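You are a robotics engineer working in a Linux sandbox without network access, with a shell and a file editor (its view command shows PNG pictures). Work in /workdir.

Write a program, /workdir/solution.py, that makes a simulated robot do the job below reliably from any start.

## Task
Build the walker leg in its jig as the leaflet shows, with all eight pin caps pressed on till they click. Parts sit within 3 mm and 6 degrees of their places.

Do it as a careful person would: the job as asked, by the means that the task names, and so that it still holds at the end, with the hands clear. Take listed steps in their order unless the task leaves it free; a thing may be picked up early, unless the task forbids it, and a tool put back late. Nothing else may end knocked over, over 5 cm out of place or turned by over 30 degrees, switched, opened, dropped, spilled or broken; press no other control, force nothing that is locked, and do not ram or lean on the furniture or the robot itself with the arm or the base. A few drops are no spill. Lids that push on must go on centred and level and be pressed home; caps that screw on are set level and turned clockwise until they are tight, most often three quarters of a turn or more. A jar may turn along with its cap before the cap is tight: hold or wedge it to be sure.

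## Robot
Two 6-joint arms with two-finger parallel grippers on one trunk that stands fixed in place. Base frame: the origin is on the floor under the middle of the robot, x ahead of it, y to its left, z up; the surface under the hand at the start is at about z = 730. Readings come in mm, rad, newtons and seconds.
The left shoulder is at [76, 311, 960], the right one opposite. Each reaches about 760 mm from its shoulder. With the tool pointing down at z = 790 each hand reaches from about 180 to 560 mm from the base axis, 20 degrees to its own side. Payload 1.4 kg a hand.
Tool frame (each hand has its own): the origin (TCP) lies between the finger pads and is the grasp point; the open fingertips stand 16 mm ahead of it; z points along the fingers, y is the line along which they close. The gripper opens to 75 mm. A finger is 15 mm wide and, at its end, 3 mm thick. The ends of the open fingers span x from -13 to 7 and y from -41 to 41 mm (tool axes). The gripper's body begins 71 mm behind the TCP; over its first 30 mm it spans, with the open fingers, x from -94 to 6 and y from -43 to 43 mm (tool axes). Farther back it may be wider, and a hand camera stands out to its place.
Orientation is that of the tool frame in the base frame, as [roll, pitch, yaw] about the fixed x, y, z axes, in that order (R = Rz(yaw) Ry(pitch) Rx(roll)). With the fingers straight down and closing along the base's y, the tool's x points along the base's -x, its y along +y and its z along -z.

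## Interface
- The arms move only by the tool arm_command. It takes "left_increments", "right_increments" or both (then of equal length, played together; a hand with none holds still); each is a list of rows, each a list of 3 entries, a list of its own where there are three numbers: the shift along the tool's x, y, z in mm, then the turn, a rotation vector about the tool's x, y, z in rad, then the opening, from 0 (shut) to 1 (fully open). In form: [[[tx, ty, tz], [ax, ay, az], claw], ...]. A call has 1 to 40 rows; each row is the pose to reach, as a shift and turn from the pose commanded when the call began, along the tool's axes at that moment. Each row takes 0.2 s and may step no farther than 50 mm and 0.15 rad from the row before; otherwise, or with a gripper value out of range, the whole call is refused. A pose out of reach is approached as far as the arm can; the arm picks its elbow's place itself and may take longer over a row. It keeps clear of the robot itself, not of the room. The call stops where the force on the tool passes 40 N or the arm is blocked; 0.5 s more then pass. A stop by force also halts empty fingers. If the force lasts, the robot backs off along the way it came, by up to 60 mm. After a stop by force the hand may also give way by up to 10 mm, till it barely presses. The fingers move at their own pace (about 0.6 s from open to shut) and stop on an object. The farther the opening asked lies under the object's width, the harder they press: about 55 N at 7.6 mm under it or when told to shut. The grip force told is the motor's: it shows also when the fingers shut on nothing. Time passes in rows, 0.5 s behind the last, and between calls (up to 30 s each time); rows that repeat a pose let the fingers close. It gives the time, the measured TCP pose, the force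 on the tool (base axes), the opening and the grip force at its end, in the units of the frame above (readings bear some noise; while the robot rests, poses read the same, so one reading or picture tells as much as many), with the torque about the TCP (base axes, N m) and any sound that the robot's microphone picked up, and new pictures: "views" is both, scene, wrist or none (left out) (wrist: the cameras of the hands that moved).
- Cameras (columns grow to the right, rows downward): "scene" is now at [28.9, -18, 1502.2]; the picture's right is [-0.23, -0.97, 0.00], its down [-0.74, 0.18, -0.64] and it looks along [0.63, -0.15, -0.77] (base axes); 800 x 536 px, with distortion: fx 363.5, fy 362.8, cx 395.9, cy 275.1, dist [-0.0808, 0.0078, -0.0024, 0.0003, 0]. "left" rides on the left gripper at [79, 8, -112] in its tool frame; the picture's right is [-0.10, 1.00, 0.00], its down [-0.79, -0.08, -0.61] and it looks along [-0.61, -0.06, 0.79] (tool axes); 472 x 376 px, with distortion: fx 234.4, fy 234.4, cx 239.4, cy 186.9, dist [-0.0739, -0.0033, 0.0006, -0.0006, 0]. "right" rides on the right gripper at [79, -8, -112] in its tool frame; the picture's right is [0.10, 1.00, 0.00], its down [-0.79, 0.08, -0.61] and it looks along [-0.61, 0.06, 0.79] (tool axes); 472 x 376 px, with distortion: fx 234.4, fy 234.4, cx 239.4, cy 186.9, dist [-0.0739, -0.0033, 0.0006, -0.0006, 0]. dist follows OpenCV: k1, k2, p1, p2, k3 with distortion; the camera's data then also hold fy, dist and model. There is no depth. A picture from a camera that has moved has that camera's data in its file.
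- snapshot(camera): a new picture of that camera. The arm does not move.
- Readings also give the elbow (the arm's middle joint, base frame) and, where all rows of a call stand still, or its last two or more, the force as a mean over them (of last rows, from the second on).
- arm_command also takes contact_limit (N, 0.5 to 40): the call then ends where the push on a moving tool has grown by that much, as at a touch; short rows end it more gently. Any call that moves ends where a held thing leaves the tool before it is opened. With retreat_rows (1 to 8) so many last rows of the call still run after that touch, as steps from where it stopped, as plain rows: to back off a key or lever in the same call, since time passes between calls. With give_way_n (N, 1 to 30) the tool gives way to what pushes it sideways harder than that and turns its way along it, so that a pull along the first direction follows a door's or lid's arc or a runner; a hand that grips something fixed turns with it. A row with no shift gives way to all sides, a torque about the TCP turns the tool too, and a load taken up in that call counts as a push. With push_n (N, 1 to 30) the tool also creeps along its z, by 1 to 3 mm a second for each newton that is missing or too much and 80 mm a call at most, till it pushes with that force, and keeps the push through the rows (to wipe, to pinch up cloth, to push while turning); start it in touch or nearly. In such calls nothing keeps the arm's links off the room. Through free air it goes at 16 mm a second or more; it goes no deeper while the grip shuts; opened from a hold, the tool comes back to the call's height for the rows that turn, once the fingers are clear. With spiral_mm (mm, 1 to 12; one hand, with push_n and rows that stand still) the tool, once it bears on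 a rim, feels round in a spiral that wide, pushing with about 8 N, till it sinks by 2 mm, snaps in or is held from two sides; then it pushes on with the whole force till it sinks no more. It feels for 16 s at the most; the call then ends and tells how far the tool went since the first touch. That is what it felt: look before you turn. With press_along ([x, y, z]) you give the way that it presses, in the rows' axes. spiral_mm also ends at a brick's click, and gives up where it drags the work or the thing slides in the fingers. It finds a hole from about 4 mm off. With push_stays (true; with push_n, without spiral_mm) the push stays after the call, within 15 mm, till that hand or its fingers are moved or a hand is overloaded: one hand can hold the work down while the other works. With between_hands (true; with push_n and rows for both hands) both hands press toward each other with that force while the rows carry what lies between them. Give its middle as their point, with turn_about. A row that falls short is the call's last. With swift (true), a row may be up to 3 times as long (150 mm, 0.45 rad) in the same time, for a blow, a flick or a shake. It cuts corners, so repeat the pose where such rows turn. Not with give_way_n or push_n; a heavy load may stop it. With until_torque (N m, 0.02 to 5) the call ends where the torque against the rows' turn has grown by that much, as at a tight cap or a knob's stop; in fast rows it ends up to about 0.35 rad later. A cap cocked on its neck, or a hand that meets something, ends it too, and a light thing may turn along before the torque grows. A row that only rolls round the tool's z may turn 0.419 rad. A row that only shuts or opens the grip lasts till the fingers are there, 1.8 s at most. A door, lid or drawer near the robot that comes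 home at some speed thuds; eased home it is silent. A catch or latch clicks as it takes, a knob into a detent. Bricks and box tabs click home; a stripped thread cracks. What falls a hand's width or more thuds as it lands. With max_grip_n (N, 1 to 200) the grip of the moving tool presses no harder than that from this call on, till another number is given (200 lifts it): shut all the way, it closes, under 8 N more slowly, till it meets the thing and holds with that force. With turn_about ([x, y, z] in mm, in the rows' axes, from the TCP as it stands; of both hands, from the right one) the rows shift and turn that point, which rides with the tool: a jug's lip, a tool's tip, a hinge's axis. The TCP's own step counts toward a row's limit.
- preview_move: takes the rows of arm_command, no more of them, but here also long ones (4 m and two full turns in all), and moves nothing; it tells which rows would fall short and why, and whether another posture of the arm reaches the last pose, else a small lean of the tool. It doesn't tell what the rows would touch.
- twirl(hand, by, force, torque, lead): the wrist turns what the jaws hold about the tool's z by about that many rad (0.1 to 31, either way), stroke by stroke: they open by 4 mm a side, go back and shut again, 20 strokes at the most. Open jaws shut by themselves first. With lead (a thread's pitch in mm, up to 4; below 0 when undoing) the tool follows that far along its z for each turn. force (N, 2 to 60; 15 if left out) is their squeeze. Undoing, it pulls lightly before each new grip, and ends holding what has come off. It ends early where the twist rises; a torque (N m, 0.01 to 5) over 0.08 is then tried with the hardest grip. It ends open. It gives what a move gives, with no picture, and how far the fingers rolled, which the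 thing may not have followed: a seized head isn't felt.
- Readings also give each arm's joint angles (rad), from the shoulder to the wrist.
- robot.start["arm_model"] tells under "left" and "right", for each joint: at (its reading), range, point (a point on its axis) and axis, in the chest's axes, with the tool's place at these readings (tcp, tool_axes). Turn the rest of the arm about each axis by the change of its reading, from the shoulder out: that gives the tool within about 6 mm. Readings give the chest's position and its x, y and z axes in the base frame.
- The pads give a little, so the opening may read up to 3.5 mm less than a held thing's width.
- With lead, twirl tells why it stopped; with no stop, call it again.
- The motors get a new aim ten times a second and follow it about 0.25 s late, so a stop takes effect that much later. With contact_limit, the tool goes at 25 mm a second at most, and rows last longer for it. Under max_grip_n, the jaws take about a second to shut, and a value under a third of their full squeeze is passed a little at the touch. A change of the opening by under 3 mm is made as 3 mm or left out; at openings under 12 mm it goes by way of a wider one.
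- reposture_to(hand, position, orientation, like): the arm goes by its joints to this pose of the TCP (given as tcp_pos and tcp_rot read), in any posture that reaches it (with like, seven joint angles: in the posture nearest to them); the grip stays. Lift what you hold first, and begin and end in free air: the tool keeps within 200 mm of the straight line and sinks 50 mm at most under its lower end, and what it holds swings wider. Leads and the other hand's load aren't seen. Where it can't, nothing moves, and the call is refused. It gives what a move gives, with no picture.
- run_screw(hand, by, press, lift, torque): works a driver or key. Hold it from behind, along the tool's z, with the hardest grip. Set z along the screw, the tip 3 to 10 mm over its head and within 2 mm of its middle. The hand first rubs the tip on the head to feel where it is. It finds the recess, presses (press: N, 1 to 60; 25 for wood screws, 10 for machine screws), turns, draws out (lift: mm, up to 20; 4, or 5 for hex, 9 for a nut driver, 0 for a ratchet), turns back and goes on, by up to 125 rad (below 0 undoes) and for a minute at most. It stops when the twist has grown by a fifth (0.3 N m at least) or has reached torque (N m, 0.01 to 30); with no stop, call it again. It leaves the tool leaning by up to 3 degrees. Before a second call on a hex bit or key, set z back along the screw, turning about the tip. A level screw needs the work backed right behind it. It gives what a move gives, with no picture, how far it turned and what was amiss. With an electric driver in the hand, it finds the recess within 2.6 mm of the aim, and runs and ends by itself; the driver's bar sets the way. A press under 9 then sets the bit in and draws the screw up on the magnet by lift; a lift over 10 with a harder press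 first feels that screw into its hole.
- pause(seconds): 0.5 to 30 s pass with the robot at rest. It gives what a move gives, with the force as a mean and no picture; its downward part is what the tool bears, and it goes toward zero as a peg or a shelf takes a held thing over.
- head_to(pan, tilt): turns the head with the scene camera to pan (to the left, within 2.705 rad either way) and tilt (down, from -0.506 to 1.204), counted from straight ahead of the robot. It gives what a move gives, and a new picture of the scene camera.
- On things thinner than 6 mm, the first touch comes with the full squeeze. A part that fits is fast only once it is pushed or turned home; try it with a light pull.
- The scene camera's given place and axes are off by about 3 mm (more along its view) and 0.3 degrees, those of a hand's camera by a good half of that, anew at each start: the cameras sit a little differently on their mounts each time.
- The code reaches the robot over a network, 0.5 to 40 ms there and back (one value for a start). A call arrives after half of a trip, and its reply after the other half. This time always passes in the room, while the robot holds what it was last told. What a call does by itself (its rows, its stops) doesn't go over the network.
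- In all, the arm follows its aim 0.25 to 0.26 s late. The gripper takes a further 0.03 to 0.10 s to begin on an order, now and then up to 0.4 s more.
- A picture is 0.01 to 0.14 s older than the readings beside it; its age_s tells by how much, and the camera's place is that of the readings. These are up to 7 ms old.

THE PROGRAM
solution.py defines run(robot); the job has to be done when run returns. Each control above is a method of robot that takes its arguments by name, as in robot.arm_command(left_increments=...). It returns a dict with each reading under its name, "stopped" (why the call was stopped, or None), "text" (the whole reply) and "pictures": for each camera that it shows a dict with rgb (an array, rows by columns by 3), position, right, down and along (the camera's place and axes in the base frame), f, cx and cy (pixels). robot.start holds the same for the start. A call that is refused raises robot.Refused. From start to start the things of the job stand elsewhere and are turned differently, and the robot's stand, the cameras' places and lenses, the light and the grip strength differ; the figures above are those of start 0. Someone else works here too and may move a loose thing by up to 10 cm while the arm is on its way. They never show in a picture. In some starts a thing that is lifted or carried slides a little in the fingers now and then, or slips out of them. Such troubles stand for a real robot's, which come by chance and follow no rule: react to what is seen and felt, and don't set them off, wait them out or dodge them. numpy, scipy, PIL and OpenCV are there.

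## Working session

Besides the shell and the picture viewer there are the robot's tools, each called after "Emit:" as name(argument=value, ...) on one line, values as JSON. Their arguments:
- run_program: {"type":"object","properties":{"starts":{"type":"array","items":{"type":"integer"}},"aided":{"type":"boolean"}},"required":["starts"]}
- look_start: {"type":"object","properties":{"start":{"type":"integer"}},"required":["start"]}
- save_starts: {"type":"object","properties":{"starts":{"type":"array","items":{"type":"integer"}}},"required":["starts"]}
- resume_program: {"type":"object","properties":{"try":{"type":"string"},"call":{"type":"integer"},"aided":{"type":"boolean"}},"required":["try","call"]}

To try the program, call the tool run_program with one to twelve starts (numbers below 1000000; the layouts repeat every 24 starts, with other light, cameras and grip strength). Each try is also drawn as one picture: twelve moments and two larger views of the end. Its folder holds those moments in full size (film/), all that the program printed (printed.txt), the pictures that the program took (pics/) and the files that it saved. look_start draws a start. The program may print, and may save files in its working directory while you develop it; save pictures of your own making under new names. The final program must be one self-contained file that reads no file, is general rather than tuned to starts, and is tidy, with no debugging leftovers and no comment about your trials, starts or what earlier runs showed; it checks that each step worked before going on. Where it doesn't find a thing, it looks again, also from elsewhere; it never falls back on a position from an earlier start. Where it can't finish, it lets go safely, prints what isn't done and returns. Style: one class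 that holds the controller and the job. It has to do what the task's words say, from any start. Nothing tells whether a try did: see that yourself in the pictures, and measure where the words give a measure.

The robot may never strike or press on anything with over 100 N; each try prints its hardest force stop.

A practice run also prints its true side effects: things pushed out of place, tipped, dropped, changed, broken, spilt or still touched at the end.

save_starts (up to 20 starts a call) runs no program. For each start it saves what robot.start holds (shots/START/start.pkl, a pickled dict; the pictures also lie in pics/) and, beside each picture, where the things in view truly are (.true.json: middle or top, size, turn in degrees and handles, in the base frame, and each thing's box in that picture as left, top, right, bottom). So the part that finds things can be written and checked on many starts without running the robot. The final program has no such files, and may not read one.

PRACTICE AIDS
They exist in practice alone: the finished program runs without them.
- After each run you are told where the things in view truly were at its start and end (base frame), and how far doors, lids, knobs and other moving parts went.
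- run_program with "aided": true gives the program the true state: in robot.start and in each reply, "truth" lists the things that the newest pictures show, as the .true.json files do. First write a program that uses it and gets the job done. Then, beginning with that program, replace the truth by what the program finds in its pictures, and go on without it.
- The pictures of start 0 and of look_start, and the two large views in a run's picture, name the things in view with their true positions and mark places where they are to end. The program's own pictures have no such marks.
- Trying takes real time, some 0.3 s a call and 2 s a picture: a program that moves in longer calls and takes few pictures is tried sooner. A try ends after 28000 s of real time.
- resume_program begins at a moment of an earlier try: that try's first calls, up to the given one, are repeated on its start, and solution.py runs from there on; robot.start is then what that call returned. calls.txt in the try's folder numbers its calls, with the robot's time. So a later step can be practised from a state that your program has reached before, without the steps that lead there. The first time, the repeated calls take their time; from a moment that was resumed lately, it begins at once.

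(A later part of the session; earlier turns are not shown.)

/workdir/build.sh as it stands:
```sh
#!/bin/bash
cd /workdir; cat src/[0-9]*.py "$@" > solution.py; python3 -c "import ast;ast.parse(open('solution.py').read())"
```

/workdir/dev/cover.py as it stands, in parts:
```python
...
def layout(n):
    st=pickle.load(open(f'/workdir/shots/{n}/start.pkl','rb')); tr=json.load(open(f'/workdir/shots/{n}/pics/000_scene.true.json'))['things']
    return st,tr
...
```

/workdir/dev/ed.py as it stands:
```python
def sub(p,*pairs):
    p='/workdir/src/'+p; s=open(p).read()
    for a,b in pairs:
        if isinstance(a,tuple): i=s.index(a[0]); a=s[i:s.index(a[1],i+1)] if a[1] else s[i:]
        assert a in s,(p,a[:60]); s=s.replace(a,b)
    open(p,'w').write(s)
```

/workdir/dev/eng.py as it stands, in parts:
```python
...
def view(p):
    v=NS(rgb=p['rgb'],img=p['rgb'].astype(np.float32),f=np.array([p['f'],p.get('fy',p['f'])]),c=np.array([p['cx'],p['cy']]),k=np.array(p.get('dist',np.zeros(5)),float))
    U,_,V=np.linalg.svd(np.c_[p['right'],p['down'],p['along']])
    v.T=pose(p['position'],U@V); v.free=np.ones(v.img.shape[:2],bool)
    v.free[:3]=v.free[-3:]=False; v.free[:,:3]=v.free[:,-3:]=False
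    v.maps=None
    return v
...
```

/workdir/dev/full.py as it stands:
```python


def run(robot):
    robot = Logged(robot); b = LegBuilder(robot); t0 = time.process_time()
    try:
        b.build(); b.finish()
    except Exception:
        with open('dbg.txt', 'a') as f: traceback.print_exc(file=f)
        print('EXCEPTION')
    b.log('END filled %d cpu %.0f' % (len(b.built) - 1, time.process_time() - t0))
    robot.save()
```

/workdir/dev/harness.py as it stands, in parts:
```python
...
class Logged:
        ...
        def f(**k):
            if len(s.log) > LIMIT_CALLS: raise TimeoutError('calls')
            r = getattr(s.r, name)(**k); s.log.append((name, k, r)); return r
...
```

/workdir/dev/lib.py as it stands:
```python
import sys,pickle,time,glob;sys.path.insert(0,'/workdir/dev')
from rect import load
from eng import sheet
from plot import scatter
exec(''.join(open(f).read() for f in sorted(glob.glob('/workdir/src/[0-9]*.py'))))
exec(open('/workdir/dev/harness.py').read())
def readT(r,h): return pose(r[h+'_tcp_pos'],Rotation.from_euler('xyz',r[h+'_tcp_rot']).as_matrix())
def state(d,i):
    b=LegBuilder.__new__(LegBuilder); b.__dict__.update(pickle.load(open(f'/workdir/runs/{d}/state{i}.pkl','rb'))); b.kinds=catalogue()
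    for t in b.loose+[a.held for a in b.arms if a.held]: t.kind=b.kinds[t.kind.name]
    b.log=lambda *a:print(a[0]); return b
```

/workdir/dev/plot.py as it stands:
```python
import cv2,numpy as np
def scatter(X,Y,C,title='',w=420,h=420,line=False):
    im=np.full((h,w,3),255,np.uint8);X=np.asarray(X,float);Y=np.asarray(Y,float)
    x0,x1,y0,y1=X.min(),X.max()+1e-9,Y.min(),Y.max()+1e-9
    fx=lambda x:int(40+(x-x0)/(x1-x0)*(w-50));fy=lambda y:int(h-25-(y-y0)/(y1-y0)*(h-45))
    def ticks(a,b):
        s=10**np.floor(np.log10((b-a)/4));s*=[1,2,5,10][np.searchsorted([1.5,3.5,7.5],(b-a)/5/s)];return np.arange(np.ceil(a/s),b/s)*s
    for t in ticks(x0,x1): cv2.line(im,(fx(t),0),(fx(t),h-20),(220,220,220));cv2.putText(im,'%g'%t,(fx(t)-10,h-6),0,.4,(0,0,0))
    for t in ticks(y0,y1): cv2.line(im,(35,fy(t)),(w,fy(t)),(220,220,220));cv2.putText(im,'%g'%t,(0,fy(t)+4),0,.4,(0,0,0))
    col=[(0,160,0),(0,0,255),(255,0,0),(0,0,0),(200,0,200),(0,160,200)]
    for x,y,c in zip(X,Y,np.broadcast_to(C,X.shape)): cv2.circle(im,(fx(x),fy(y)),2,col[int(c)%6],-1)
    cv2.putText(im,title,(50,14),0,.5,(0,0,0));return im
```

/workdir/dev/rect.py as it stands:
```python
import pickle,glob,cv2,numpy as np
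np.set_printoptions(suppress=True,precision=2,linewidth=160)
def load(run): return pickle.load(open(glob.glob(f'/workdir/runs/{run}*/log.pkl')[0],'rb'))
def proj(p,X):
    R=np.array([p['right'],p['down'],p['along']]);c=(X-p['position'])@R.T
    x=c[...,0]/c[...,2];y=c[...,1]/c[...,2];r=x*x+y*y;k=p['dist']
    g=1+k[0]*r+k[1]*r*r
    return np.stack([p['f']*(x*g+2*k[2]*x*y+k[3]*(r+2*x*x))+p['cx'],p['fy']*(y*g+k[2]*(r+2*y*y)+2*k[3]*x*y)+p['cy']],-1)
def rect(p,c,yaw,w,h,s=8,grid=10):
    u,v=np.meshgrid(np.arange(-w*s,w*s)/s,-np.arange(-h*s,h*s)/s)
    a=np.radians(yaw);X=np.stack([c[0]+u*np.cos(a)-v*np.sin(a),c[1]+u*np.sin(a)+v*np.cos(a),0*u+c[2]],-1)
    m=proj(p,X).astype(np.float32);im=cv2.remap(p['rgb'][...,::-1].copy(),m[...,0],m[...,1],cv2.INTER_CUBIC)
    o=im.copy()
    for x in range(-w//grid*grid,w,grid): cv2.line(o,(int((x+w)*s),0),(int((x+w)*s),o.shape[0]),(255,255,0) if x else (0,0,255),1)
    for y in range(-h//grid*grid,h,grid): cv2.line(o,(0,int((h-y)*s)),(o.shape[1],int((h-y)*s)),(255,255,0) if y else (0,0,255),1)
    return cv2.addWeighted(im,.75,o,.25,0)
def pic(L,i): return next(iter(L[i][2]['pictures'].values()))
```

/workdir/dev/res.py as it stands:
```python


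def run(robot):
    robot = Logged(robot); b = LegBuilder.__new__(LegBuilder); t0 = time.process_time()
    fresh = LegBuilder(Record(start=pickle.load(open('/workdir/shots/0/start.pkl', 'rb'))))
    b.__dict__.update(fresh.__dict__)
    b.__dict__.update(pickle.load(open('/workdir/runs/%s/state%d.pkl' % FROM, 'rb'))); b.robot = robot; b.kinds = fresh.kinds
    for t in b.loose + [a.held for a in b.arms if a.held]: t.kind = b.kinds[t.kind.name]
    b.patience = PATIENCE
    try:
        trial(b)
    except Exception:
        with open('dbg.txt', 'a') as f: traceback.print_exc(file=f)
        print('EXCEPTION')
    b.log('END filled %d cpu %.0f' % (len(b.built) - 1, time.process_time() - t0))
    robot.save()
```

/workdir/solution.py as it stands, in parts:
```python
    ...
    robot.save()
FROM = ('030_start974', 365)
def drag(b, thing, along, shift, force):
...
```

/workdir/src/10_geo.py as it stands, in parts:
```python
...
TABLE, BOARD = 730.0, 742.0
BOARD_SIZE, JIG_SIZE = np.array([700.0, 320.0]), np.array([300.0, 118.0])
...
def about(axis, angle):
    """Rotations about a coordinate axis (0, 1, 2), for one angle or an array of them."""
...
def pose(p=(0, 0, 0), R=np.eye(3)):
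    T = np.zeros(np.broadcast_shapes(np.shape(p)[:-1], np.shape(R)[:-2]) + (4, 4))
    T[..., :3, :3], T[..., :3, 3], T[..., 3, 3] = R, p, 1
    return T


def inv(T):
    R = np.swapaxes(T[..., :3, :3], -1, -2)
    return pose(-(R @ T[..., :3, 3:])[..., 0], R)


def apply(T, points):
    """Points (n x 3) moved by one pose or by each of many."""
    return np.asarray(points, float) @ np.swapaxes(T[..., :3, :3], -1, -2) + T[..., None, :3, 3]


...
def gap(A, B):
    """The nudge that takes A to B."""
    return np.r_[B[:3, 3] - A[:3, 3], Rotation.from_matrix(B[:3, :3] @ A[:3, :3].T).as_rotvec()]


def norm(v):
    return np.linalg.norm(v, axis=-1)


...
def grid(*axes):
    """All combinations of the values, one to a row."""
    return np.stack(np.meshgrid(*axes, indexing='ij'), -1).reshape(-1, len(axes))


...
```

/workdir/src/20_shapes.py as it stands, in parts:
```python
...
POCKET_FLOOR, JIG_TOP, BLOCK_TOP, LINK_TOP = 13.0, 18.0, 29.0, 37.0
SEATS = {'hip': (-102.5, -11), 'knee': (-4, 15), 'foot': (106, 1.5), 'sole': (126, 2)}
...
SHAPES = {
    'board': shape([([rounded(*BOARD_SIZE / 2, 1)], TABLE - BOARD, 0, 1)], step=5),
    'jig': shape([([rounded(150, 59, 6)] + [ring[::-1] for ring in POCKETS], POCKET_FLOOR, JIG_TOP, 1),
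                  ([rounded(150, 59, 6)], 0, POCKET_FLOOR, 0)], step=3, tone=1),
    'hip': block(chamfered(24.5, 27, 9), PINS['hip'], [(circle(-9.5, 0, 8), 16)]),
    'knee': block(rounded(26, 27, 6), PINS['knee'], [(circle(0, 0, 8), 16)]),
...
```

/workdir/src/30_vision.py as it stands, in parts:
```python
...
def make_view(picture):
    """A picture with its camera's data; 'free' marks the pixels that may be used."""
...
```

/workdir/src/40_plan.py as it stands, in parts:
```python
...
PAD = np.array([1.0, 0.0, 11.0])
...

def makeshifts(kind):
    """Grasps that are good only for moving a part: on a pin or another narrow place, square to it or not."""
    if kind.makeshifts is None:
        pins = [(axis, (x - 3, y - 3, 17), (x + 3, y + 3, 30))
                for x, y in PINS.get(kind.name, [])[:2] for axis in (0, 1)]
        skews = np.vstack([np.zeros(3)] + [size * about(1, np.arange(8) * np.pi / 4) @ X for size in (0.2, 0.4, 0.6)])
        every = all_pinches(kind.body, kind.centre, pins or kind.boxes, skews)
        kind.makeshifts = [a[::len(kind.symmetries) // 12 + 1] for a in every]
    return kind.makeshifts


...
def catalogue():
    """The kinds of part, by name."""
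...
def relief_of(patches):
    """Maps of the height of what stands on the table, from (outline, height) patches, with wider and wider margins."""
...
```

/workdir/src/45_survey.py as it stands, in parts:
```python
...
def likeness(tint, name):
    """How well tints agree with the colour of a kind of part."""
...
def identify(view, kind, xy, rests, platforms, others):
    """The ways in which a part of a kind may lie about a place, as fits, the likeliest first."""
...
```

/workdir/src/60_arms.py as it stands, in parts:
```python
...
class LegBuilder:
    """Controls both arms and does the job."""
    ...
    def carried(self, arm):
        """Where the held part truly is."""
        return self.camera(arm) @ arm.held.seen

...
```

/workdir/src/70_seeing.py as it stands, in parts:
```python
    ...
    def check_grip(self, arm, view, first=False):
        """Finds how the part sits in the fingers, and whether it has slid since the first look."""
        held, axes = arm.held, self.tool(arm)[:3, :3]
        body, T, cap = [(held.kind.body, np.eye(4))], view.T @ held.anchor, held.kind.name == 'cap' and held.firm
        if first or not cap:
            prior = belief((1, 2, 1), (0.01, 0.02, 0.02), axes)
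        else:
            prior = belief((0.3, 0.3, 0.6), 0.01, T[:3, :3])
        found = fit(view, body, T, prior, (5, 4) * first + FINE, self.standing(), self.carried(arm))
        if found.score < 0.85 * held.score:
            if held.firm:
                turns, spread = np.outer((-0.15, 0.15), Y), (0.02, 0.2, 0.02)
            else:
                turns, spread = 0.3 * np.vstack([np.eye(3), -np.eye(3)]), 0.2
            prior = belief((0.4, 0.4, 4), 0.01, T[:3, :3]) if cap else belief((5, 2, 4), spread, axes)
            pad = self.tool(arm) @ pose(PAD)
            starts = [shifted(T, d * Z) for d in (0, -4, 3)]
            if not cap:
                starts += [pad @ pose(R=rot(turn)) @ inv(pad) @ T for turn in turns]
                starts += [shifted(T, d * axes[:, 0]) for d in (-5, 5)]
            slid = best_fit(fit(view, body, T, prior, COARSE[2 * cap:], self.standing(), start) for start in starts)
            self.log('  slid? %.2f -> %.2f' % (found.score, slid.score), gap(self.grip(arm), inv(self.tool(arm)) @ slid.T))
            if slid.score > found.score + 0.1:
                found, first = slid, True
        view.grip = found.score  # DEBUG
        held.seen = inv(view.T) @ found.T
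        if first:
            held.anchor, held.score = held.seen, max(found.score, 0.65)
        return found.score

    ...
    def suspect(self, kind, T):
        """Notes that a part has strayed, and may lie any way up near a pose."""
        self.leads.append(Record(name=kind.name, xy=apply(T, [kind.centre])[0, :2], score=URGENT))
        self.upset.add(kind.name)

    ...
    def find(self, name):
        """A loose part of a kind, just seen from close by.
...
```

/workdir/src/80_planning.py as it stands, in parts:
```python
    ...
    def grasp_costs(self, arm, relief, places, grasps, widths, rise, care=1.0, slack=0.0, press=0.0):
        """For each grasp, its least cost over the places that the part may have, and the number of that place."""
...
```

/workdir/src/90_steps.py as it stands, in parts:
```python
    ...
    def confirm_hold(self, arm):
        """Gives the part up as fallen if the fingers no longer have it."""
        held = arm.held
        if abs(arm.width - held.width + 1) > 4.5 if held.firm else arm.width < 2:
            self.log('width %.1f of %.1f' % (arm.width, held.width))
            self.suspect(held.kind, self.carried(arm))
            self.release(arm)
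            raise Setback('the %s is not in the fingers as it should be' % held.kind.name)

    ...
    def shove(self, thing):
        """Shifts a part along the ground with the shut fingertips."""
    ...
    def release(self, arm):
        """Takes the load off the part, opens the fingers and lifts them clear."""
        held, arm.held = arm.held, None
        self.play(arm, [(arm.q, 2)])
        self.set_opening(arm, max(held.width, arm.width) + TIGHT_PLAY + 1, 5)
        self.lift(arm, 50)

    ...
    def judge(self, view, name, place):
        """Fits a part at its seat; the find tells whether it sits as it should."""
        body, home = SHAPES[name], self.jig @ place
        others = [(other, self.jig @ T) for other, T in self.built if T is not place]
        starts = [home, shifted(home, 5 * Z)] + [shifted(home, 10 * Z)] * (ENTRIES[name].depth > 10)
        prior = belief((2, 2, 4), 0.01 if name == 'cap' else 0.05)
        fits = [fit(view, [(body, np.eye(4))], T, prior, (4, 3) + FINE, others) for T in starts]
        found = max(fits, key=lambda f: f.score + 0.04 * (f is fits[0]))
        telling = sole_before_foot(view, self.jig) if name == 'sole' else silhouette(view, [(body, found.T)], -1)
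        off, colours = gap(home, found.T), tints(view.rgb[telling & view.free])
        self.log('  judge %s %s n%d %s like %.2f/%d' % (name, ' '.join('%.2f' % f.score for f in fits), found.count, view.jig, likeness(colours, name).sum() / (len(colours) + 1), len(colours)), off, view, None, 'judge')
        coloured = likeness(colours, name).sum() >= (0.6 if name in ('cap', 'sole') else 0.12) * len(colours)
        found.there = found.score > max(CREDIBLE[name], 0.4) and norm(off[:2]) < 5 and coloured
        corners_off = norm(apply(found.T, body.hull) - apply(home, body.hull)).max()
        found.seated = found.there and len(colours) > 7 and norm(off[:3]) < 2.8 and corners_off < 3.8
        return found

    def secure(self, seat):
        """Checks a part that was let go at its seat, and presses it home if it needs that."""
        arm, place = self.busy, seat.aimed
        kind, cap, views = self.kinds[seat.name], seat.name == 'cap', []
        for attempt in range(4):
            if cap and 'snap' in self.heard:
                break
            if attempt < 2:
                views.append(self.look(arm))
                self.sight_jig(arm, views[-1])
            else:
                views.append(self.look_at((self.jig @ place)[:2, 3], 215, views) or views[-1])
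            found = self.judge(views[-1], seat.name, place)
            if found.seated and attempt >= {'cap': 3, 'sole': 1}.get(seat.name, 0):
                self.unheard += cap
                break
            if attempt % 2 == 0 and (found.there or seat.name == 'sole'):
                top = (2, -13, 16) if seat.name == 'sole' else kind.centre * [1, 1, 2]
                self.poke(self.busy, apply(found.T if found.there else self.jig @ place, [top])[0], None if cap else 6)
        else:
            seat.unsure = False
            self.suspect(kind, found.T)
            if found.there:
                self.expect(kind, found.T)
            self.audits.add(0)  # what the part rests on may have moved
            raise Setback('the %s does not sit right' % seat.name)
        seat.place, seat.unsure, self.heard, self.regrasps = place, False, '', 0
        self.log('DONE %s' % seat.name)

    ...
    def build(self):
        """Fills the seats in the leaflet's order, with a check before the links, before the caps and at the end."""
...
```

```bash
cd /workdir && cat > /tmp/a.py <<'E'
exec(open('/workdir/dev/cover.py').read().split("if sys.argv[1]=='gen'")[0])
b=LegBuilder(Record(start=layout(0)[0])); b.log=lambda *a:0
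k=b.kinds['shin']; G,W,C=makeshifts(k); print(len(G)); arm=b.arms[1]
bx=grid((150,640),(-750,750))[[0,2,3,1]]
for name,relief in (('free',relief_of([])),('board',relief_of([(bx,BOARD)]))):
  for yaw in (90,80,70,100,110):
    for x in (662,672,720):
        if name=='board' and (x==720 or yaw!=90): continue
        row=[]
        for y in (0,-60,-120,-180,-240,-300,-380,-460):
            T=pose((x,y,730),about(2,np.radians(yaw)))@k.symmetries
            c,j=b.grasp_costs(arm,relief,T,G,W,40,press=3.0); c=c+C; i=c.argmin()
            row.append('%4.0f(%d,w%d)'%(c[i],np.isfinite(c).sum(),W[i]) if np.isfinite(c[i]) else '   -')
        print(name,yaw,x,*row)
E
python3 /tmp/a.py
```

```text
127362
free 90 662    -    -    -    -    -    -    -    -
free 90 672    -    -    -    -    -    -    -    -
free 90 720    -    -    -    -    -    -    -    -
free 80 662   11(16,w16)    9(52,w16)    8(128,w16)    7(168,w16)    9(132,w16)   17(8,w16)    -    -
free 80 672   16(4,w16)   10(24,w16)    9(60,w16)    9(68,w16)   12(28,w16)    -    -    -
free 80 720    -    -    -    -    -    -    -    -
free 70 662    8(72,w16)    7(172,w16)    6(292,w16)    6(380,w16)    6(436,w16)    5(352,w16)   14(20,w16)    -
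free 70 672    9(36,w16)    8(108,w16)    7(184,w16)    7(244,w16)    6(268,w16)    7(136,w16)    -    -
free 70 720    -    -    -    -    -    -    -    -
free 100 662    -    -    -    -    -   17(8,w16)    8(144,w16)    7(152,w16)
free 100 672    -    -    -    -    -    -   10(48,w16)    9(68,w16)
free 100 720    -    -    -    -    -    -    -    -
free 110 662    -    -    -    -   10(84,w16)    5(352,w16)    6(440,w16)    6(344,w16)
free 110 672    -    -    -    -   15(16,w16)    7(136,w16)    7(280,w16)    7(200,w16)
free 110 720    -    -    -    -    -    -    -    -
board 90 662    -    -    -    -    -    -    -    -
board 90 672    -    -    -    -    -    -    -    -
```

```bash
cd /workdir && cat > /tmp/a.py <<'E'
exec(open('/workdir/dev/cover.py').read().split("if sys.argv[1]=='gen'")[0])
b=LegBuilder(Record(start=layout(0)[0])); b.log=lambda *a:0
k=b.kinds['shin']; G,W,C=k.grasps,k.widths,k.costs; print(len(G)); arm=b.arms[1]
d=norm(apply(G,[PAD])[:,0,:2]); keep=d<3; G,W,C=G[keep],W[keep],C[keep]; print(len(G))
for x,gapp in ((620,14),(620,22),(662,14),(672,24),(720,24)):
  relief=relief_of([(grid((150,x-7-gapp),(-750,750))[[0,2,3,1]],BOARD)])
  for yaw in (75,65,55,45):
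        row=[]; a=np.radians(90-yaw)
        for y in (0,-60,-120,-180,-240,-300):
            T=pose((x,y,730),about(2,np.radians(yaw)))@k.symmetries
            c,j=b.grasp_costs(arm,relief,T,G,W+20*a,40,press=3.0); c=c+C; i=c.argmin()
            row.append('%4.0f(%d,l%d)'%(c[i],np.isfinite(c).sum(),np.degrees(np.arccos(-(T[j[i]]@G[i])[2,2]))) if np.isfinite(c[i]) else '   -')
        print(x,gapp,yaw,*row)
E
python3 /tmp/a.py
```

```text
14362
1127
620 14 75    -    -    -    -    -    -
620 14 65    -    -    -    -    -    -
620 14 55    -    -    -    -    -    -
620 14 45    -    -    -    -    -    -
620 22 75    -    8(4,l45)    6(24,l29)    5(28,l22)    7(24,l29)    -
620 22 65    7(4,l45)    6(8,l44)    5(8,l37)    5(12,l37)    4(48,l15)    5(36,l22)
620 22 55    7(8,l44)    5(8,l37)    5(12,l37)    4(12,l30)    4(16,l29)    5(12,l30)
620 22 45    7(8,l44)    5(12,l37)    5(12,l30)    4(16,l29)    4(16,l29)    4(16,l29)
662 14 75    -    -    -    -    -    -
662 14 65    -    -    -    -    -    -
662 14 55    -    -    -    -    -    -
662 14 45    -    -    -    -    -    -
672 24 75    -    -    -    -    -    -
672 24 65    -    -    -    -    -    -
672 24 55    -    -    8(4,l45)    7(4,l45)    8(4,l45)    -
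672 24 45    -    8(4,l45)    6(4,l45)    6(8,l44)    6(8,l44)    6(8,l45)
720 24 75    -    -    -    -    -    -
720 24 65    -    -    -    -    -    -
720 24 55    -    -    -    -    -    -
720 24 45    -    -    -    -    -    -
```

```bash
cd /workdir && cat > /tmp/e.py <<'E'
exec(open('/workdir/dev/ed.py').read())
sub('40_plan.py',("def makeshifts(kind):",'''def swung(grasps, widths, costs, angle):
    """Grasps of a link that stand askew to its length; it swings into line as the fingers close."""
    spots, by_edges = apply(grasps, [PAD])[:, 0], np.abs(grasps[:, 1:2, 1:2]) > 0.7
    R = np.where(by_edges, about(2, angle), about(1, angle))
    return pose(spots, R) @ pose(-spots) @ grasps, widths + 18 * abs(angle), costs + 15 * abs(angle)


def makeshifts(kind):'''),
("""        kind.makeshifts = [a[::len""","""        if kind.name in ('thigh', 'shin'):
            square = [a[every[2] < 4] for a in every]
            every = [np.concatenate(a) for a in zip(every, swung(*square, -0.28), swung(*square, 0.28))]
        kind.makeshifts = [a[::len"""))
E
python3 /tmp/e.py; python3 -c "
exec(open('/workdir/dev/lib.py').read())
print(len(makeshifts(catalogue()['shin'])[0]))"; (python3 dev/cov2.py 0 40 & python3 dev/cov2.py 1 40; wait) | grep -v "sole" | sort -n
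```

```text
224516
0 shin [603.  33. 730.] t0 y99: drag[ 14. 110.] pick 10 14s
1 shin [ 648. -136.  730.] t0 y89: drag[  14. -110.] pick 25* 18s
2 shin [662.   7. 730.] t0 y105: drag[ 14. 110.] pick 23* 6s
3 shin [707. 183. 730.] t0 y86: NO SHOVE (0) 5s
4 shin [601. -83. 730.] t0 y88: drag[ 24. -50.] pick 17* 8s
5 shin [650. -75. 737.] t90 y97: pick 27* drag[  14. -110.] pick 24* 11s
6 shin [645. 109. 730.] t0 y92: drag[14. 50.] pick 27* 7s
7 shin [ 603. -164.  730.] t0 y94: pick 20* 4s
8 thigh [596. -81. 737.] t90 y94: pick 25* 13s
9 thigh [644. 132. 737.] t90 y94: pick 35* drag[14. 50.] pick 23* 20s
10 thigh [655. -29. 730.] t0 y93: drag[ 14. 190.] pick 28* 8s
11 thigh [699. -42. 737.] t90 y89: drag[  24. -190.] pick 33* 6s
12 thigh [606. -83. 730.] t0 y89: drag[ 14. -50.] pick 17* 9s
13 thigh [649. -40. 730.] t0 y89: drag[  24. -190.] pick 27* 7s
14 thigh [643.  99. 737.] t90 y93: drag[24. 50.] pick 23* 8s
15 thigh [ 603. -118.  730.] t0 y85: pick 23* 4s
16 shin [601.  49. 730.] t0 y93: drag[24. 50.] pick 17* 8s
17 shin [651. 116. 730.] t0 y80: drag[  14. -190.] pick 26* 6s
18 shin [ 659. -114.  730.] t0 y97: drag[  14. -190.] pick 26* 7s
19 shin [708.  -3. 730.] t0 y89: NO SHOVE (0) 6s
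20 shin [ 606. -115.  730.] t0 y93: drag[ 14. -50.] pick 17* 9s
21 shin [651. -53. 730.] t0 y87: drag[  14. -110.] pick 28* 8s
22 shin [648.   9. 730.] t0 y87: drag[  14. -190.] pick 27* 8s
23 shin [ 602. -150.  730.] t0 y84: pick 23* 4s
32 shin [604. -44. 730.] t0 y96: pick 22* 4s
33 shin [652. -38. 730.] t0 y96: drag[ 14. 190.] pick 25* 8s
34 shin [645. 173. 737.] t90 y86: drag[14. 50.] pick 25* 6s
35 shin [ 707. -110.  730.] t0 y88: NO SHOVE (0) 7s
36 shin [607. -34. 730.] t0 y93: drag[  14. -190.] pick 16* 9s
37 shin [ 649. -143.  730.] t0 y90: drag[ 24. -50.] pick 27* 7s
38 shin [ 641. -130.  737.] t90 y90: drag[ 24. -50.] pick 23* 8s
39 shin [ 598. -196.  730.] t0 y93: drag[ 14. -50.] pick 16* 8s
```

```bash
cd /workdir && cat > /tmp/t1.py <<'E'
FROM = ('030_start981', 364)
def trial(b):
    b.shunned = []; b.seats = b.seats[:8]; b.audits = set(); b.kinds.pop('x', None)
    b.build()
E
./build.sh dev/harness.py dev/res.py /tmp/t1.py
```

```text
(no output)
```

Emit:
resume_program(try="030_start981", call=364)

```text
start 981: the program ran to its end; ended at 858 s after 66 calls; force stops 0; side effects: none; picture: runs/032_start981/film.png
truly, at the start (base frame, mm): leg jig middle [442.0, 8.0, 751.0], turned -90.0 degrees; hip block middle [605.0, 212.0, 758.0], turned 31.0 degrees; knee block middle [631.0, 344.0, 758.0], turned -68.0 degrees; foot block middle [584.0, 119.0, 758.0], turned -86.0 degrees; foot sole middle [581.0, -132.0, 750.0], turned -152.0 degrees; thigh link middle [417.0, 341.0, 746.0], turned 109.0 degrees; thigh link middle [478.0, 226.0, 746.0], turned -74.0 degrees; shin link middle [308.0, 262.0, 737.0], turned -91.0 degrees; shin link middle [648.0, -76.0, 742.0], turned -101.0 degrees; pin cap middle [542.0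, -310.0, 748.0], turned 56.0 degrees; pin cap middle [608.0, -207.0, 748.0], turned -116.0 degrees; pin cap middle [530.0, -75.0, 748.0], turned 48.0 degrees; pin cap middle [444.0, -360.0, 736.0], turned -95.0 degrees; pin cap middle [559.0, -274.0, 748.0], turned 41.0 degrees; pin cap middle [525.0, -17.0, 748.0], turned 141.0 degrees; pin cap middle [578.0, -317.0, 748.0], turned 66.0 degrees
truly, at the end (base frame, mm): leg jig middle [442.0, 8.0, 751.0], turned -90.0 degrees; hip block middle [431.0, 110.0, 771.0], turned -90.0 degrees; knee block middle [457.0, 12.0, 771.0], turned -91.0 degrees; foot block middle [443.0, -98.0, 771.0], turned -90.0 degrees; foot sole middle [444.0, -118.0, 763.0], turned -90.0 degrees; thigh link middle [461.0, 62.0, 775.0], turned -70.0 degrees; thigh link middle [427.0, 62.0, 775.0], turned -70.0 degrees; shin link middle [427.0, -46.0, 775.0], turned -107.0 degrees; shin link middle [461.0, -46.0, 775.0], turned -107.0 degrees; pin cap middle [542.0, -310.0, 748.0], turned 56.0 degrees; pin cap middle [608.0, -207.0, 748.0], turned -116.0 degrees; pin cap middle [530.0, -75.0, 748.0], turned 48.0 degrees; pin cap middle [559.0, -274.0, 748.0], turned 41.0 degrees; pin cap middle [525.0, -17.0, 748.0], turned 141.0 degrees; pin cap middle [578.0, -317.0, 748.0], turned 66.0 degrees; pin cap middle [449.0, -301.0, 748.0], turned 78.0 degrees
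Setback: there is no way to take the shin.
Setback: there is no way to take the shin.
```

```bash
cd /workdir && cut -c1-150 runs/032_start981/dbg.txt | head -70
```

```text
2 stock shin [654. -79.] jig 0.63 n242 chi1: shin[654. -79.]0.65/1 shin[653. -79.]0.61/0 
2 SETBACK there is no way to take the shin 
4 stock shin [654. -79.] jig 0.65 n236 chi2: shin[654. -79.]0.68/1 shin[652. -81.]0.65/10 
4 SHOVE shin [654. -79.] by [ 24. -50.   1.] right press 3.0 at [654. -79. 737.] 
7   refind 0.55 [-0.0 -0.2 1.0|0.02 -0.02 1.01]
9   refind 0.45 [0.2 -0.6 0.9|-0.01 -0.03 -0.07]
12   shoved [-3.1 5.1 -2.3|-0.24 0.47 0.13]
13 SETBACK there is no way to take the shin 
16 stock shin [ 678. -129.] jig 0.00 n0: shin[ 674. -108.]0.68/0 shin[ 674. -113.]0.51/0 
16 PICK shin [ 674. -108.] right cost 23.8 lean 45 w 21 LAY* 
19   refind 0.67 [1.1 0.6 -1.4|0.28 -0.02 0.45]
21   refind 0.61 [1.3 0.4 0.6|-0.01 0.03 -0.01]
22   at 18 [1.5 0.5 1.5|-0.38 -0.34 -0.15]
26   slid? 0.11 -> 0.26 [2.4 0.9 2.0|-5.31 6.60 11.32]
26   grip 0.26 w 12.7 [2.4 0.9 2.0|-5.31 6.60 11.32]
26 LAY [ 540. -200.  744.] cost 9.4 
29   slid? 0.15 -> 0.41 [-4.3 0.1 -1.8|-2.98 10.95 21.06]
36 stock shin [ 540. -200.] jig 0.55 n383 chi5: shin[ 542. -199.]0.51/0 shin[ 543. -192.]0.71/0 
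36 PICK shin [ 543. -192.] right cost 1.1 lean 0 w 14 seat 
39   refind 0.69 [1.9 0.3 0.7|-0.15 0.10 0.01]
41   refind 0.68 [0.0 -0.3 0.3|-0.16 0.08 0.05]
42   at 18 [1.4 0.6 -0.2|-0.36 -0.33 0.03]
45   grip 0.69 w 13.0 [-0.0 -0.1 -1.0|0.06 -0.21 -0.12]
45 SEAT [54. 19.] cost 0.0 lean 1 
49   hover 13 jig 0.54 n592 chi4 grip 0.71 [-0.5 0.3 14.7|-1.00 -1.20 0.27]
51   hover 5 jig 0.55 n598 chi6 grip 0.72 [-0.2 -0.7 4.1|-1.05 0.11 -0.23]
53   pushed way 0 jig 0.57 n603 chi9 grip 0.69 [-0.2 -0.5 0.2|0.19 0.17 -0.11]
57   judge shin 0.77 0.73 0.68 n182 jig 0.58 n718 chi15 like 0.87/2079 [0.1 -1.1 2.2|-2.45 -0.01 0.14]
63   poked [-1.6 -2.1 -3.0|-0.68 0.32 0.16]
66   judge shin 0.63 0.62 0.62 n171 jig 0.55 n979 chi6 like 0.90/2262 [0.0 -0.1 0.2|0.25 0.56 -0.13]
66 DONE shin 
66 END filled 8 cpu 32 
```

```bash
cd /workdir && cat > /tmp/e.py <<'E'
exec(open('/workdir/dev/ed.py').read())
sub('70_seeing.py',("""            else:
                turns, spread = 0.3 * np.vstack([np.eye(3), -np.eye(3)]), 0.2
""","""            else:  # the part may have swung square to the fingers, or any other way
                face = max(np.vstack([T[:3, :3].T, -T[:3, :3].T]) @ axes, key=lambda normal: normal[1])
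                turns, spread = np.vstack([np.cross(face, Y), 0.3 * np.eye(3), -0.3 * np.eye(3)]), 0.2
"""))
E
python3 /tmp/e.py; cat > /tmp/t1.py <<'E'
FROM = ('030_start974', 306)
def trial(b):
    b.shunned = []; seats = b.seats; b.seats = b.seats[:8]; b.audits = set()
    b.build()
    b.seats = seats
    contacts = b.contacts
    b.contacts = lambda *a: contacts(*a)[::-1]
    for xy in ((600, -176), (603, -241)):
        b.leads = [Record(name='cap', xy=np.array(xy, float), score=2.0)]; b.loose = []
        cap = b.find('cap'); b.log('AT %s %s' % (cap.T[:3, 3], cap.T[2, 2]))
        b.shove(cap)
        cap = b.find('cap'); b.log('AT %s %s' % (cap.T[:3, 3], cap.T[2, 2]))
E
./build.sh dev/harness.py dev/res.py /tmp/t1.py
```

```text
(no output)
```

Emit:
resume_program(try="030_start974", call=306)

```text
start 974: the program ran to its end; ended at 781 s after 107 calls; force stops 0; side effects: none; picture: runs/033_start974/film.png
truly, at the start (base frame, mm): leg jig middle [349.0, -21.0, 751.0], turned 89.0 degrees; hip block middle [395.0, 277.0, 758.0], turned 123.0 degrees; knee block middle [474.0, -45.0, 758.0], turned -155.0 degrees; foot block middle [479.0, 60.0, 758.0], turned -9.0 degrees; foot sole middle [549.0, -337.0, 750.0], turned -13.0 degrees; thigh link middle [445.0, 205.0, 746.0], turned 0.0 degrees; thigh link middle [548.0, 325.0, 741.0], turned 154.0 degrees; shin link middle [273.0, 220.0, 746.0], turned -112.0 degrees; shin link middle [604.0, -46.0, 734.0], turned 96.0 degrees; pin cap middle [492.0, -333.0, 748.0], turned -3.0 degrees; pin cap middle [441.0, -237.0, 748.0], turned 46.0 degrees; pin cap middle [600.0, -176.0, 736.0], turned -168.0 degrees; pin cap middle [532.0, -255.0, 748.0], turned -178.0 degrees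; pin cap middle [603.0, -241.0, 736.0], turned -172.0 degrees; pin cap middle [417.0, -205.0, 748.0], turned 110.0 degrees; pin cap middle [425.0, -282.0, 748.0], turned 35.0 degrees
truly, at the end (base frame, mm): leg jig middle [349.0, -21.0, 751.0], turned 89.0 degrees; hip block middle [358.0, -124.0, 771.0], turned 89.0 degrees; knee block middle [334.0, -25.0, 771.0], turned 89.0 degrees; foot block middle [349.0, 85.0, 771.0], turned 89.0 degrees; foot sole middle [350.0, 105.0, 763.0], turned 88.0 degrees; thigh link middle [329.0, -75.0, 775.0], turned -71.0 degrees; thigh link middle [363.0, -75.0, 775.0], turned -71.0 degrees; shin link middle [365.0, 32.0, 775.0], turned 72.0 degrees; shin link middle [331.0, 33.0, 775.0], turned 72.0 degrees; pin cap middle [492.0, -333.0, 748.0], turned -3.0 degrees; pin cap middle [441.0, -237.0, 748.0], turned 46.0 degrees; pin cap middle [601.0, -129.0, 736.0], turned -169.0 degrees; pin cap middle [532.0, -255.0, 748.0], turned -178.0 degrees; pin cap middle [659.0, -259.0, 736.0], turned -166.0 degrees; pin cap middle [417.0, -205.0, 748.0], turned 110.0 degrees; pin cap middle [425.0, -282.0, 748.0], turned 35.0 degrees
Setback: there is no way to take the shin.
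Setback: the fingers met something beside the shin.
Setback: there is no way to take the shin.
EXCEPTION
```

```bash
cd /workdir && cut -c1-150 runs/033_start974/dbg.txt | head -90
```

```text
2 stock shin [606. -45.] jig 0.63 n62 chi1: shin[606. -45.]0.55/0 shin[605. -45.]0.54/0 
5 stock shin [606. -45.] jig 0.00 n0: shin[605. -45.]0.58/0 shin[601. -45.]0.47/8 
5 SETBACK there is no way to take the shin 
7 stock shin [605. -45.] jig 0.00 n0: shin[606. -44.]0.60/0 shin[606. -44.]0.58/0 
7 PICK shin [606. -44.] right cost 20.3 lean 14 w 16 LAY* 
10   refind 0.49 [-0.2 0.1 -0.2|0.10 -0.03 0.03]
12   refind 0.50 [0.3 0.5 0.1|0.07 -0.11 -0.09]
13   at 11 [1.0 0.3 6.0|0.43 -0.78 -0.21]
14   at 11 [4.3 0.8 0.4|0.29 -0.45 0.23]
15 SETBACK the fingers met something beside the shin 
18 stock shin [606. -44.] jig 0.00 n0: shin[606. -45.]0.58/0 shin[606. -45.]0.56/0 
21 stock shin [606. -45.] jig 0.58 n118 chi2: shin[605. -44.]0.61/0 shin[605. -44.]0.61/0 
21 SHOVE shin [605. -44.] by [  14. -110.    0.] right press 3.0 at [605. -44. 738.] 
24   refind 0.61 [1.1 -0.4 -0.1|-0.11 0.22 0.16]
26   refind 0.58 [-0.1 -0.1 -0.2|-0.01 0.20 -0.04]
29   shoved [-5.6 0.2 -6.1|-0.66 0.67 -0.35]
30 SETBACK there is no way to take the shin 
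33 stock shin [ 619. -154.] jig 0.42 n84 chi2: cap[ 605. -239.]0.77/0 shin[ 628. -131.]0.58/0 shin[ 628. -131.]0.58/0 
33 PICK shin [ 628. -131.] right cost 16.5 lean 14 w 16 LAY* 
37   refind 0.61 [1.2 0.1 -0.5|0.13 0.21 0.01]
39   refind 0.62 [0.5 0.3 0.2|-0.03 0.28 0.01]
40   at 18 [2.3 -0.5 4.5|0.30 -0.09 0.32]
44   slid? 0.48 -> 0.74 [1.0 2.0 -1.1|-11.06 -2.01 -0.72]
44   grip 0.74 w 13.0 [1.0 2.0 -1.1|-11.06 -2.01 -0.72]
44 LAY [ 520. -140.  744.] cost 7.2 
48   slid? 0.51 -> 0.66 [1.2 -0.3 -3.6|0.45 3.67 0.31]
55 stock shin [ 520. -140.] jig 0.49 n221 chi4: shin[ 518. -138.]0.60/0 shin[ 518. -138.]0.60/0 
55 PICK shin [ 518. -138.] right cost 0.7 lean 0 w 14 seat 
59   refind 0.64 [-0.6 3.2 0.4|0.24 0.08 0.05]
61   refind 0.59 [-1.2 -0.4 -1.0|0.28 0.18 -0.16]
62   at 18 [0.8 -2.2 -0.7|-0.05 0.36 -0.18]
65   grip 0.58 w 13.0 [-2.2 0.0 -0.7|-0.01 0.16 0.09]
65 SEAT [54. 19.] cost 0.0 lean 0 
69   hover 13 jig 0.51 n477 chi14 grip 0.65 [-1.2 1.6 13.4|1.20 0.88 -0.79]
71   hover 5 jig 0.51 n473 chi8 grip 0.69 [-0.2 -0.1 5.4|0.08 0.32 -0.47]
73   pushed way 0 jig 0.53 n471 chi6 grip 0.70 [-0.3 -1.0 0.9|-0.42 0.13 0.23]
77   judge shin 0.77 0.68 0.68 n136 jig 0.52 n612 chi18 like 0.88/2247 [-0.4 -0.9 2.1|-1.98 1.01 0.40]
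83   poked [-1.4 -2.0 -2.8|-0.38 0.56 -0.35]
86   judge shin 0.69 0.69 0.25 n164 jig 0.55 n938 chi8 like 0.91/2283 [0.1 -0.4 0.8|0.47 2.64 0.35]
86 DONE shin 
88 stock cap [ 600. -176.] jig 0.63 n401 chi3: cap[ 601. -175.]0.62/0 cap[ 605. -240.]0.71/0 
88 AT [ 601.08 -175.21  730.  ] 0.9999933726466366 
88 SHOVE cap [ 601. -175.] by [ 0. 50. -0.] right press 3.0 at [ 601. -175.  741.] 
91   refind 0.52 [1.4 -0.5 -0.3|0.15 0.07 0.14]
93   refind 0.52 [-0.2 0.2 -0.2|0.14 0.07 -0.04]
96   shoved [0.9 0.5 -0.3|-0.64 -0.00 -0.01]
99 stock cap [ 601. -125.] jig 0.48 n183 chi1: cap[ 602. -128.]0.58/0 cap[ 602. -128.]0.59/0 
99 AT [ 602.49 -128.31  729.75] 0.9999901922692411 
101 stock cap [ 603. -241.] jig 0.35 n39: cap[ 606. -241.]0.70/0 cap[ 603. -128.]0.59/0 cap[ 534. -255.]0.60/0 
101 AT [ 605.81 -240.54  729.89] 0.9999888653149056 
101 SHOVE cap [ 606. -241.] by [  0. -50.   0.] right press 3.0 at [ 606. -241.  741.] 
104   refind 0.68 [-0.6 -1.4 -0.2|0.17 0.01 0.22]
106   refind 0.13 [-6.2 2.0 -0.0|-0.01 0.01 -0.05]
Traceback (most recent call last):
  File "solution.py", line 2237, in run
    trial(b)
    ~~~~~^^^
  File "solution.py", line 2253, in trial
    b.shove(cap)
    ~~~~~~~^^^^^
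  File "solution.py", line 1863, in shove
    self.follow(arm, thing, spread)
    ~~~~~~~~~~~^^^^^^^^^^^^^^^^^^^^
  File "solution.py", line 1850, in follow
    raise Setback('the %s is not where it was' % thing.name)
<run_path>.Setback: the cap is not where it was
107 END filled 8 cpu 65 
```

```bash
cd /workdir && python3 dev/vw.py 033_start974 26 29 104 106 sc=1 cols=2; sed -n 100,108p runs/033_start974/calls.txt
```

```text
100 194.6 s arm_command
101 194.7 s snapshot
102 195.9 s arm_command
103 195.9 s snapshot
104 201.1 s arm_command
105 201.2 s snapshot
106 202.2 s arm_command
107 203.9 s arm_command
108 205.2 s arm_command
```

View /tmp/m.png

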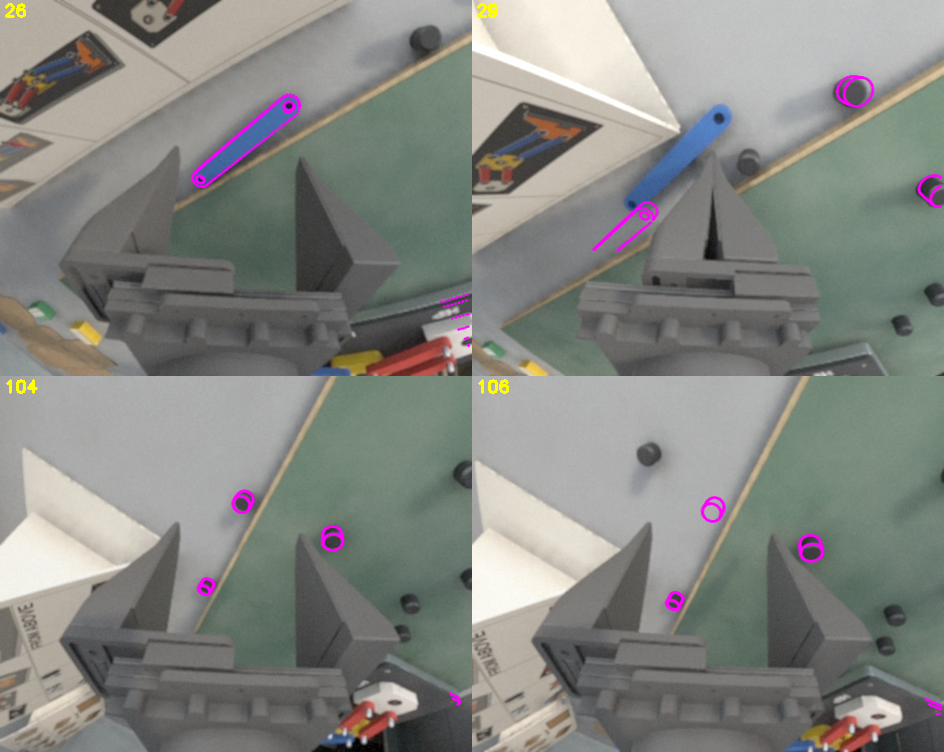

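```bash
cd /workdir && grep -n "def colour_match" -A125 src/45_survey.py | cut -d- -f2- | sed 's/^[0-9]*://' 
```

```text
def colour_match(view, kind, T):
    """How well the colours within and about a part's outline agree with it."""
    inner, near, far = (silhouette(view, [(kind.body, T)], grow) & view.free for grow in (-2, 2, 5))
    if not inner.any() or not (far & ~near).any():
        return 0.0
    inner, outer = tints(view.rgb[inner]), tints(view.rgb[far & ~near])
    if kind.name in HUES:
        return ramp(likeness(inner, kind.name).mean() - likeness(outer, kind.name).mean(), 0.1, 0.45)
    lighter, greener, warmer = (inner - board_tint(view, project(view, T[:3, 3]))).T
    if kind.name == 'hip':
        return ramp(np.median(lighter), 0.25, 0.52)
    if kind.name == 'cap':
        contrast = np.median(outer[:, 0]) - np.percentile(inner[:, 0], 15)
        return ramp(np.median(lighter), 0.45, 0.18) * ramp(contrast, 0.05, 0.25)
    return (ramp(np.percentile(lighter, 90), 0.9, 0.62) * ramp(np.percentile(greener, 85), -0.03, -0.08)
            * ramp(np.percentile(np.abs(warmer), 70), 0.17, 0.08))


def appraise(view, kind, T, prior, platforms, others, least_colour=0.0):
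    """Fits a part near a pose; the fit's merit tells how well edges, colours and support agree."""
    found = fit(view, [(kind.body, np.eye(4))], T, prior, (4, 3) + FINE, others)
    merit = (found.score + found.all_round) / 2 * max(colour_match(view, kind, found.T), least_colour)
    merit -= 0.03 * max(misfit(kind, found.T, platforms) - 1.5, 0)
    return Record(kind=kind, name=kind.name, T=found.T, xy=apply(found.T, [kind.centre])[0, :2], merit=merit)


def refind(view, thing, spread, others, least_colour=0.0):
    """Fits a part that was seen before and may seem to lie off by about so many mm."""
    kind, cap = thing.kind, thing.name == 'cap'
    prior = belief((spread, spread, 1 if cap else 1.6), (0.012, 0.012, 0.02 * spread))
    swung = slide(view, [(kind.body, np.eye(4))], thing.T, int(3 * spread))[0]
    starts = thing.T, in_line(view, thing.T, kind.centre, apply(swung, [kind.centre])[0])
    return max((appraise(view, kind, T, prior, (), others, least_colour) for T in starts), key=lambda f: f.merit)


CAP_ATTITUDES = [np.eye(3)] + [about(2, yaw) @ about(1, np.pi / 2) for yaw in np.arange(12) * np.pi / 12]


def reversed_cap(view, T):
    """How much the end that the camera faces, with a dark hole or without, speaks for a cap being upside down."""
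    facing = T[:3, 2] @ unit(view.T[:3, 3] - T[:3, 3])
    rings = [np.c_[circle(0, 0, r), np.full(24, 12.0 * (facing > 0))] for r in (1.5, 4.8)]
    middle, rim = (tints(at(view.rgb, project(view, apply(T, ring))))[:, 0].mean() for ring in rings)
    return (rim - middle - 0.08 - 0.1 * abs(T[2, 2])) * np.sign(facing) * (abs(facing) > 0.45)


def overlap(a, b):
    """Whether two finds claim the same place."""
    return any(cv2.pointPolygonTest(convex(apply(one.T, one.kind.body.hull)[:, :2]), tuple(other.xy), True) > -3
               for one, other in ((a, b), (b, a)))


def alike(a, b):
    """Whether two finds are of one kind of part in much the same pose."""
    turns = (a.T @ a.kind.symmetries)[:, :3, :3] * b.T[:3, :3]
    return a.name == b.name and norm(a.xy - b.xy) < 8 and (a.name == 'cap' or turns.sum((1, 2)).max() > 2.85)


def propped(view, guess, platforms, others):
    """Fits a part that may lean or lie on another one."""
    kind, centre = guess.kind, apply(guess.T, [guess.kind.centre])[0]
    T = in_line(view, shifted(guess.T, 5 * Z), kind.centre, centre)
    T = fit(view, [(kind.body, np.eye(4))], T, belief((8, 8, 7), 0.25), COARSE, others).T
    lowest = apply(T, kind.body.hull)[:, 2].min()
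    drop = min((level - lowest for _, _, *levels in platforms for level in levels), key=abs)
    if drop > -5:
        T = in_line(view, shifted(T, drop * Z), kind.centre, apply(T, [kind.centre])[0])
    found = appraise(view, kind, T, belief((4, 4, 1), 0.04), platforms, others)
    found.merit -= 0.12
    return found


def identify(view, kind, xy, rests, platforms, others):
    """The ways in which a part of a kind may lie about a place, as fits, the likeliest first."""
    fits = []
    for number, rest in enumerate(rests):
        repeats = (kind.symmetries[:, :3, :3] @ rest[2, :3] @ rest[2, :3] > 0.999).sum()
        families = {}
        for yaw in np.arange(0, 2 * np.pi / repeats - 1e-6, min(5 / kind.radius, 0.2)):
            for R, level, prior in ways_to_lie(kind, about(2, yaw) @ rest[:3, :3], xy, platforms):
                T = in_line(view, shifted(resting(kind.body, R), (*xy, level)), kind.centre, np.r_[xy, BOARD + 7])
                swung, vote = slide(view, [(kind.body, np.eye(4))], T, 7 if kind.name == 'cap' else 20)
                T = in_line(view, T, kind.centre, apply(swung, [kind.centre])[0])
                family = families.setdefault((level, R[2] @ rest[2, :3] > 0.999), [])
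                family.append((vote - 0.01 * misfit(kind, T, platforms), T, prior))
        for family in families.values():
            for _, T, prior in sorted(family, key=lambda guess: -guess[0])[:3]:
                fits.append(appraise(view, kind, T, prior, platforms, others))
                fits[-1].merit -= 0.06 * (number > 0)
    best = max(fits, key=lambda found: found.merit, default=None)
    if best and kind.name != 'cap' and 0.2 < best.merit < CREDIBLE[kind.name] + 0.25:
        fits.append(propped(view, best, platforms, others))
    return sorted(fits, key=lambda found: -found.merit)
```

```bash
cd /workdir && cat > /tmp/a.py <<'E'
exec(open('/workdir/dev/lib.py').read())
K=catalogue(); out=[]
for d in sorted(glob.glob('/workdir/runs/02[58]_*')+glob.glob('/workdir/runs/030_*')):
    L,V=pickle.load(open(d+'/log.pkl','rb')); txt=open(d+'/dbg.txt').read().split('\n')
    idx=lambda s:[int(l.split()[0]) for l in txt if s in l]
    if not idx('DONE sole'): continue
    n=idx('DONE foot')[0]; v=V[n]
    p=next(iter(L[n][2]['pictures'].values())); view=make_view(dict(p,rgb=cv2.imdecode(p['rgb'],1))); view.T=v['T']; view.free=np.unpackbits(v['free'])[:view.free.size].reshape(view.free.shape)>0
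    jig=v['bodies'][0][1]; T=jig@pose((*SEATS['sole'],POCKET_FLOOR))
    standing=[(SHAPES['jig'],jig)]+[(SHAPES[k],jig@pose((*SEATS[k],POCKET_FLOOR))) for k in ('hip','knee','foot')]
    platforms=[(jig,BOARD_SIZE,BOARD,TABLE),(jig,JIG_SIZE,BOARD+JIG_TOP,BOARD)]
    f=identify(view,K['sole'],apply(T,[K['sole'].centre])[0,:2],K['sole'].rests,platforms,standing)[:1]
    print(d[-3:],*['%.2f %s;'%(t.merit,(inv(T)@t.T)[:3,3].round()) for t in f],end=' ')
E
python3 /tmp/a.py
```

```text
t15 0.66 [ 2. -0.  4.]; t16 0.00 [-4. -0.  4.]; t18 0.00 [-7.  3.  4.]; t23 0.32 [11.  9. 13.]; t41 0.12 [25. -5. -6.]; t45 0.00 [-3.  3.  5.]; t55 0.00 [-6.  3.  5.]; t60 0.27 [ 14. -38.  19.]; t62 0.14 [ 9. 17.  5.]; t67 0.21 [11. -7. 13.]; t68 0.00 [-15. -11.   6.]; t70 0.21 [ 5. -6.  5.]; t48 0.30 [27. -9. 13.]; t49 0.00 [-6.  3.  5.]; t50 0.00 [3. 0. 4.]; t51 0.47 [-0. -6. 16.]; t52 0.07 [ 36. -14.  15.]; t53 0.16 [25.  4.  4.]; t54 0.00 [2. 0. 4.]; t56 0.29 [  7. -14.  13.]; t57 0.14 [25.  4. -5.]; t58 0.16 [ -1. -27.  14.]; t59 0.00 [-15.   8.   6.]; t61 0.21 [ 25. -22.  14.]; 974 0.15 [25.  8. 14.]; 979 0.33 [12.  2. 13.]; 981 0.00 [-5.  3.  5.]; 
```

```bash
cd /workdir && cat > /tmp/e.py <<'E'
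exec(open('/workdir/dev/ed.py').read())
sub('90_steps.py',("""            self.suspect(held.kind, self.carried(arm))
            self.release(arm)
""","""            for seat in self.seats:  # it may have dropped into the seat that it was meant for, if that is near
                seat.unsure &= norm(gap(self.jig @ seat.T, self.carried(arm))[:2]) < 40
            self.suspect(held.kind, self.carried(arm))
            self.release(arm)
"""),
("        coloured = likeness(colours, name).sum() >= (0.6 if name in ('cap', 'sole') else 0.12) * len(colours)\n",
 "        found.coloured = likeness(colours, name).sum() >= (0.6 if name in ('cap', 'sole') else 0.12) * len(colours)\n"),
("norm(off[:2]) < 5 and coloured","norm(off[:2]) < 5 and found.coloured"),
("(found.there or seat.name == 'sole')","(found.there or seat.name == 'sole' and found.coloured)"))
E
python3 /tmp/e.py; ./build.sh dev/harness.py dev/full.py
```

```text
(no output)
```

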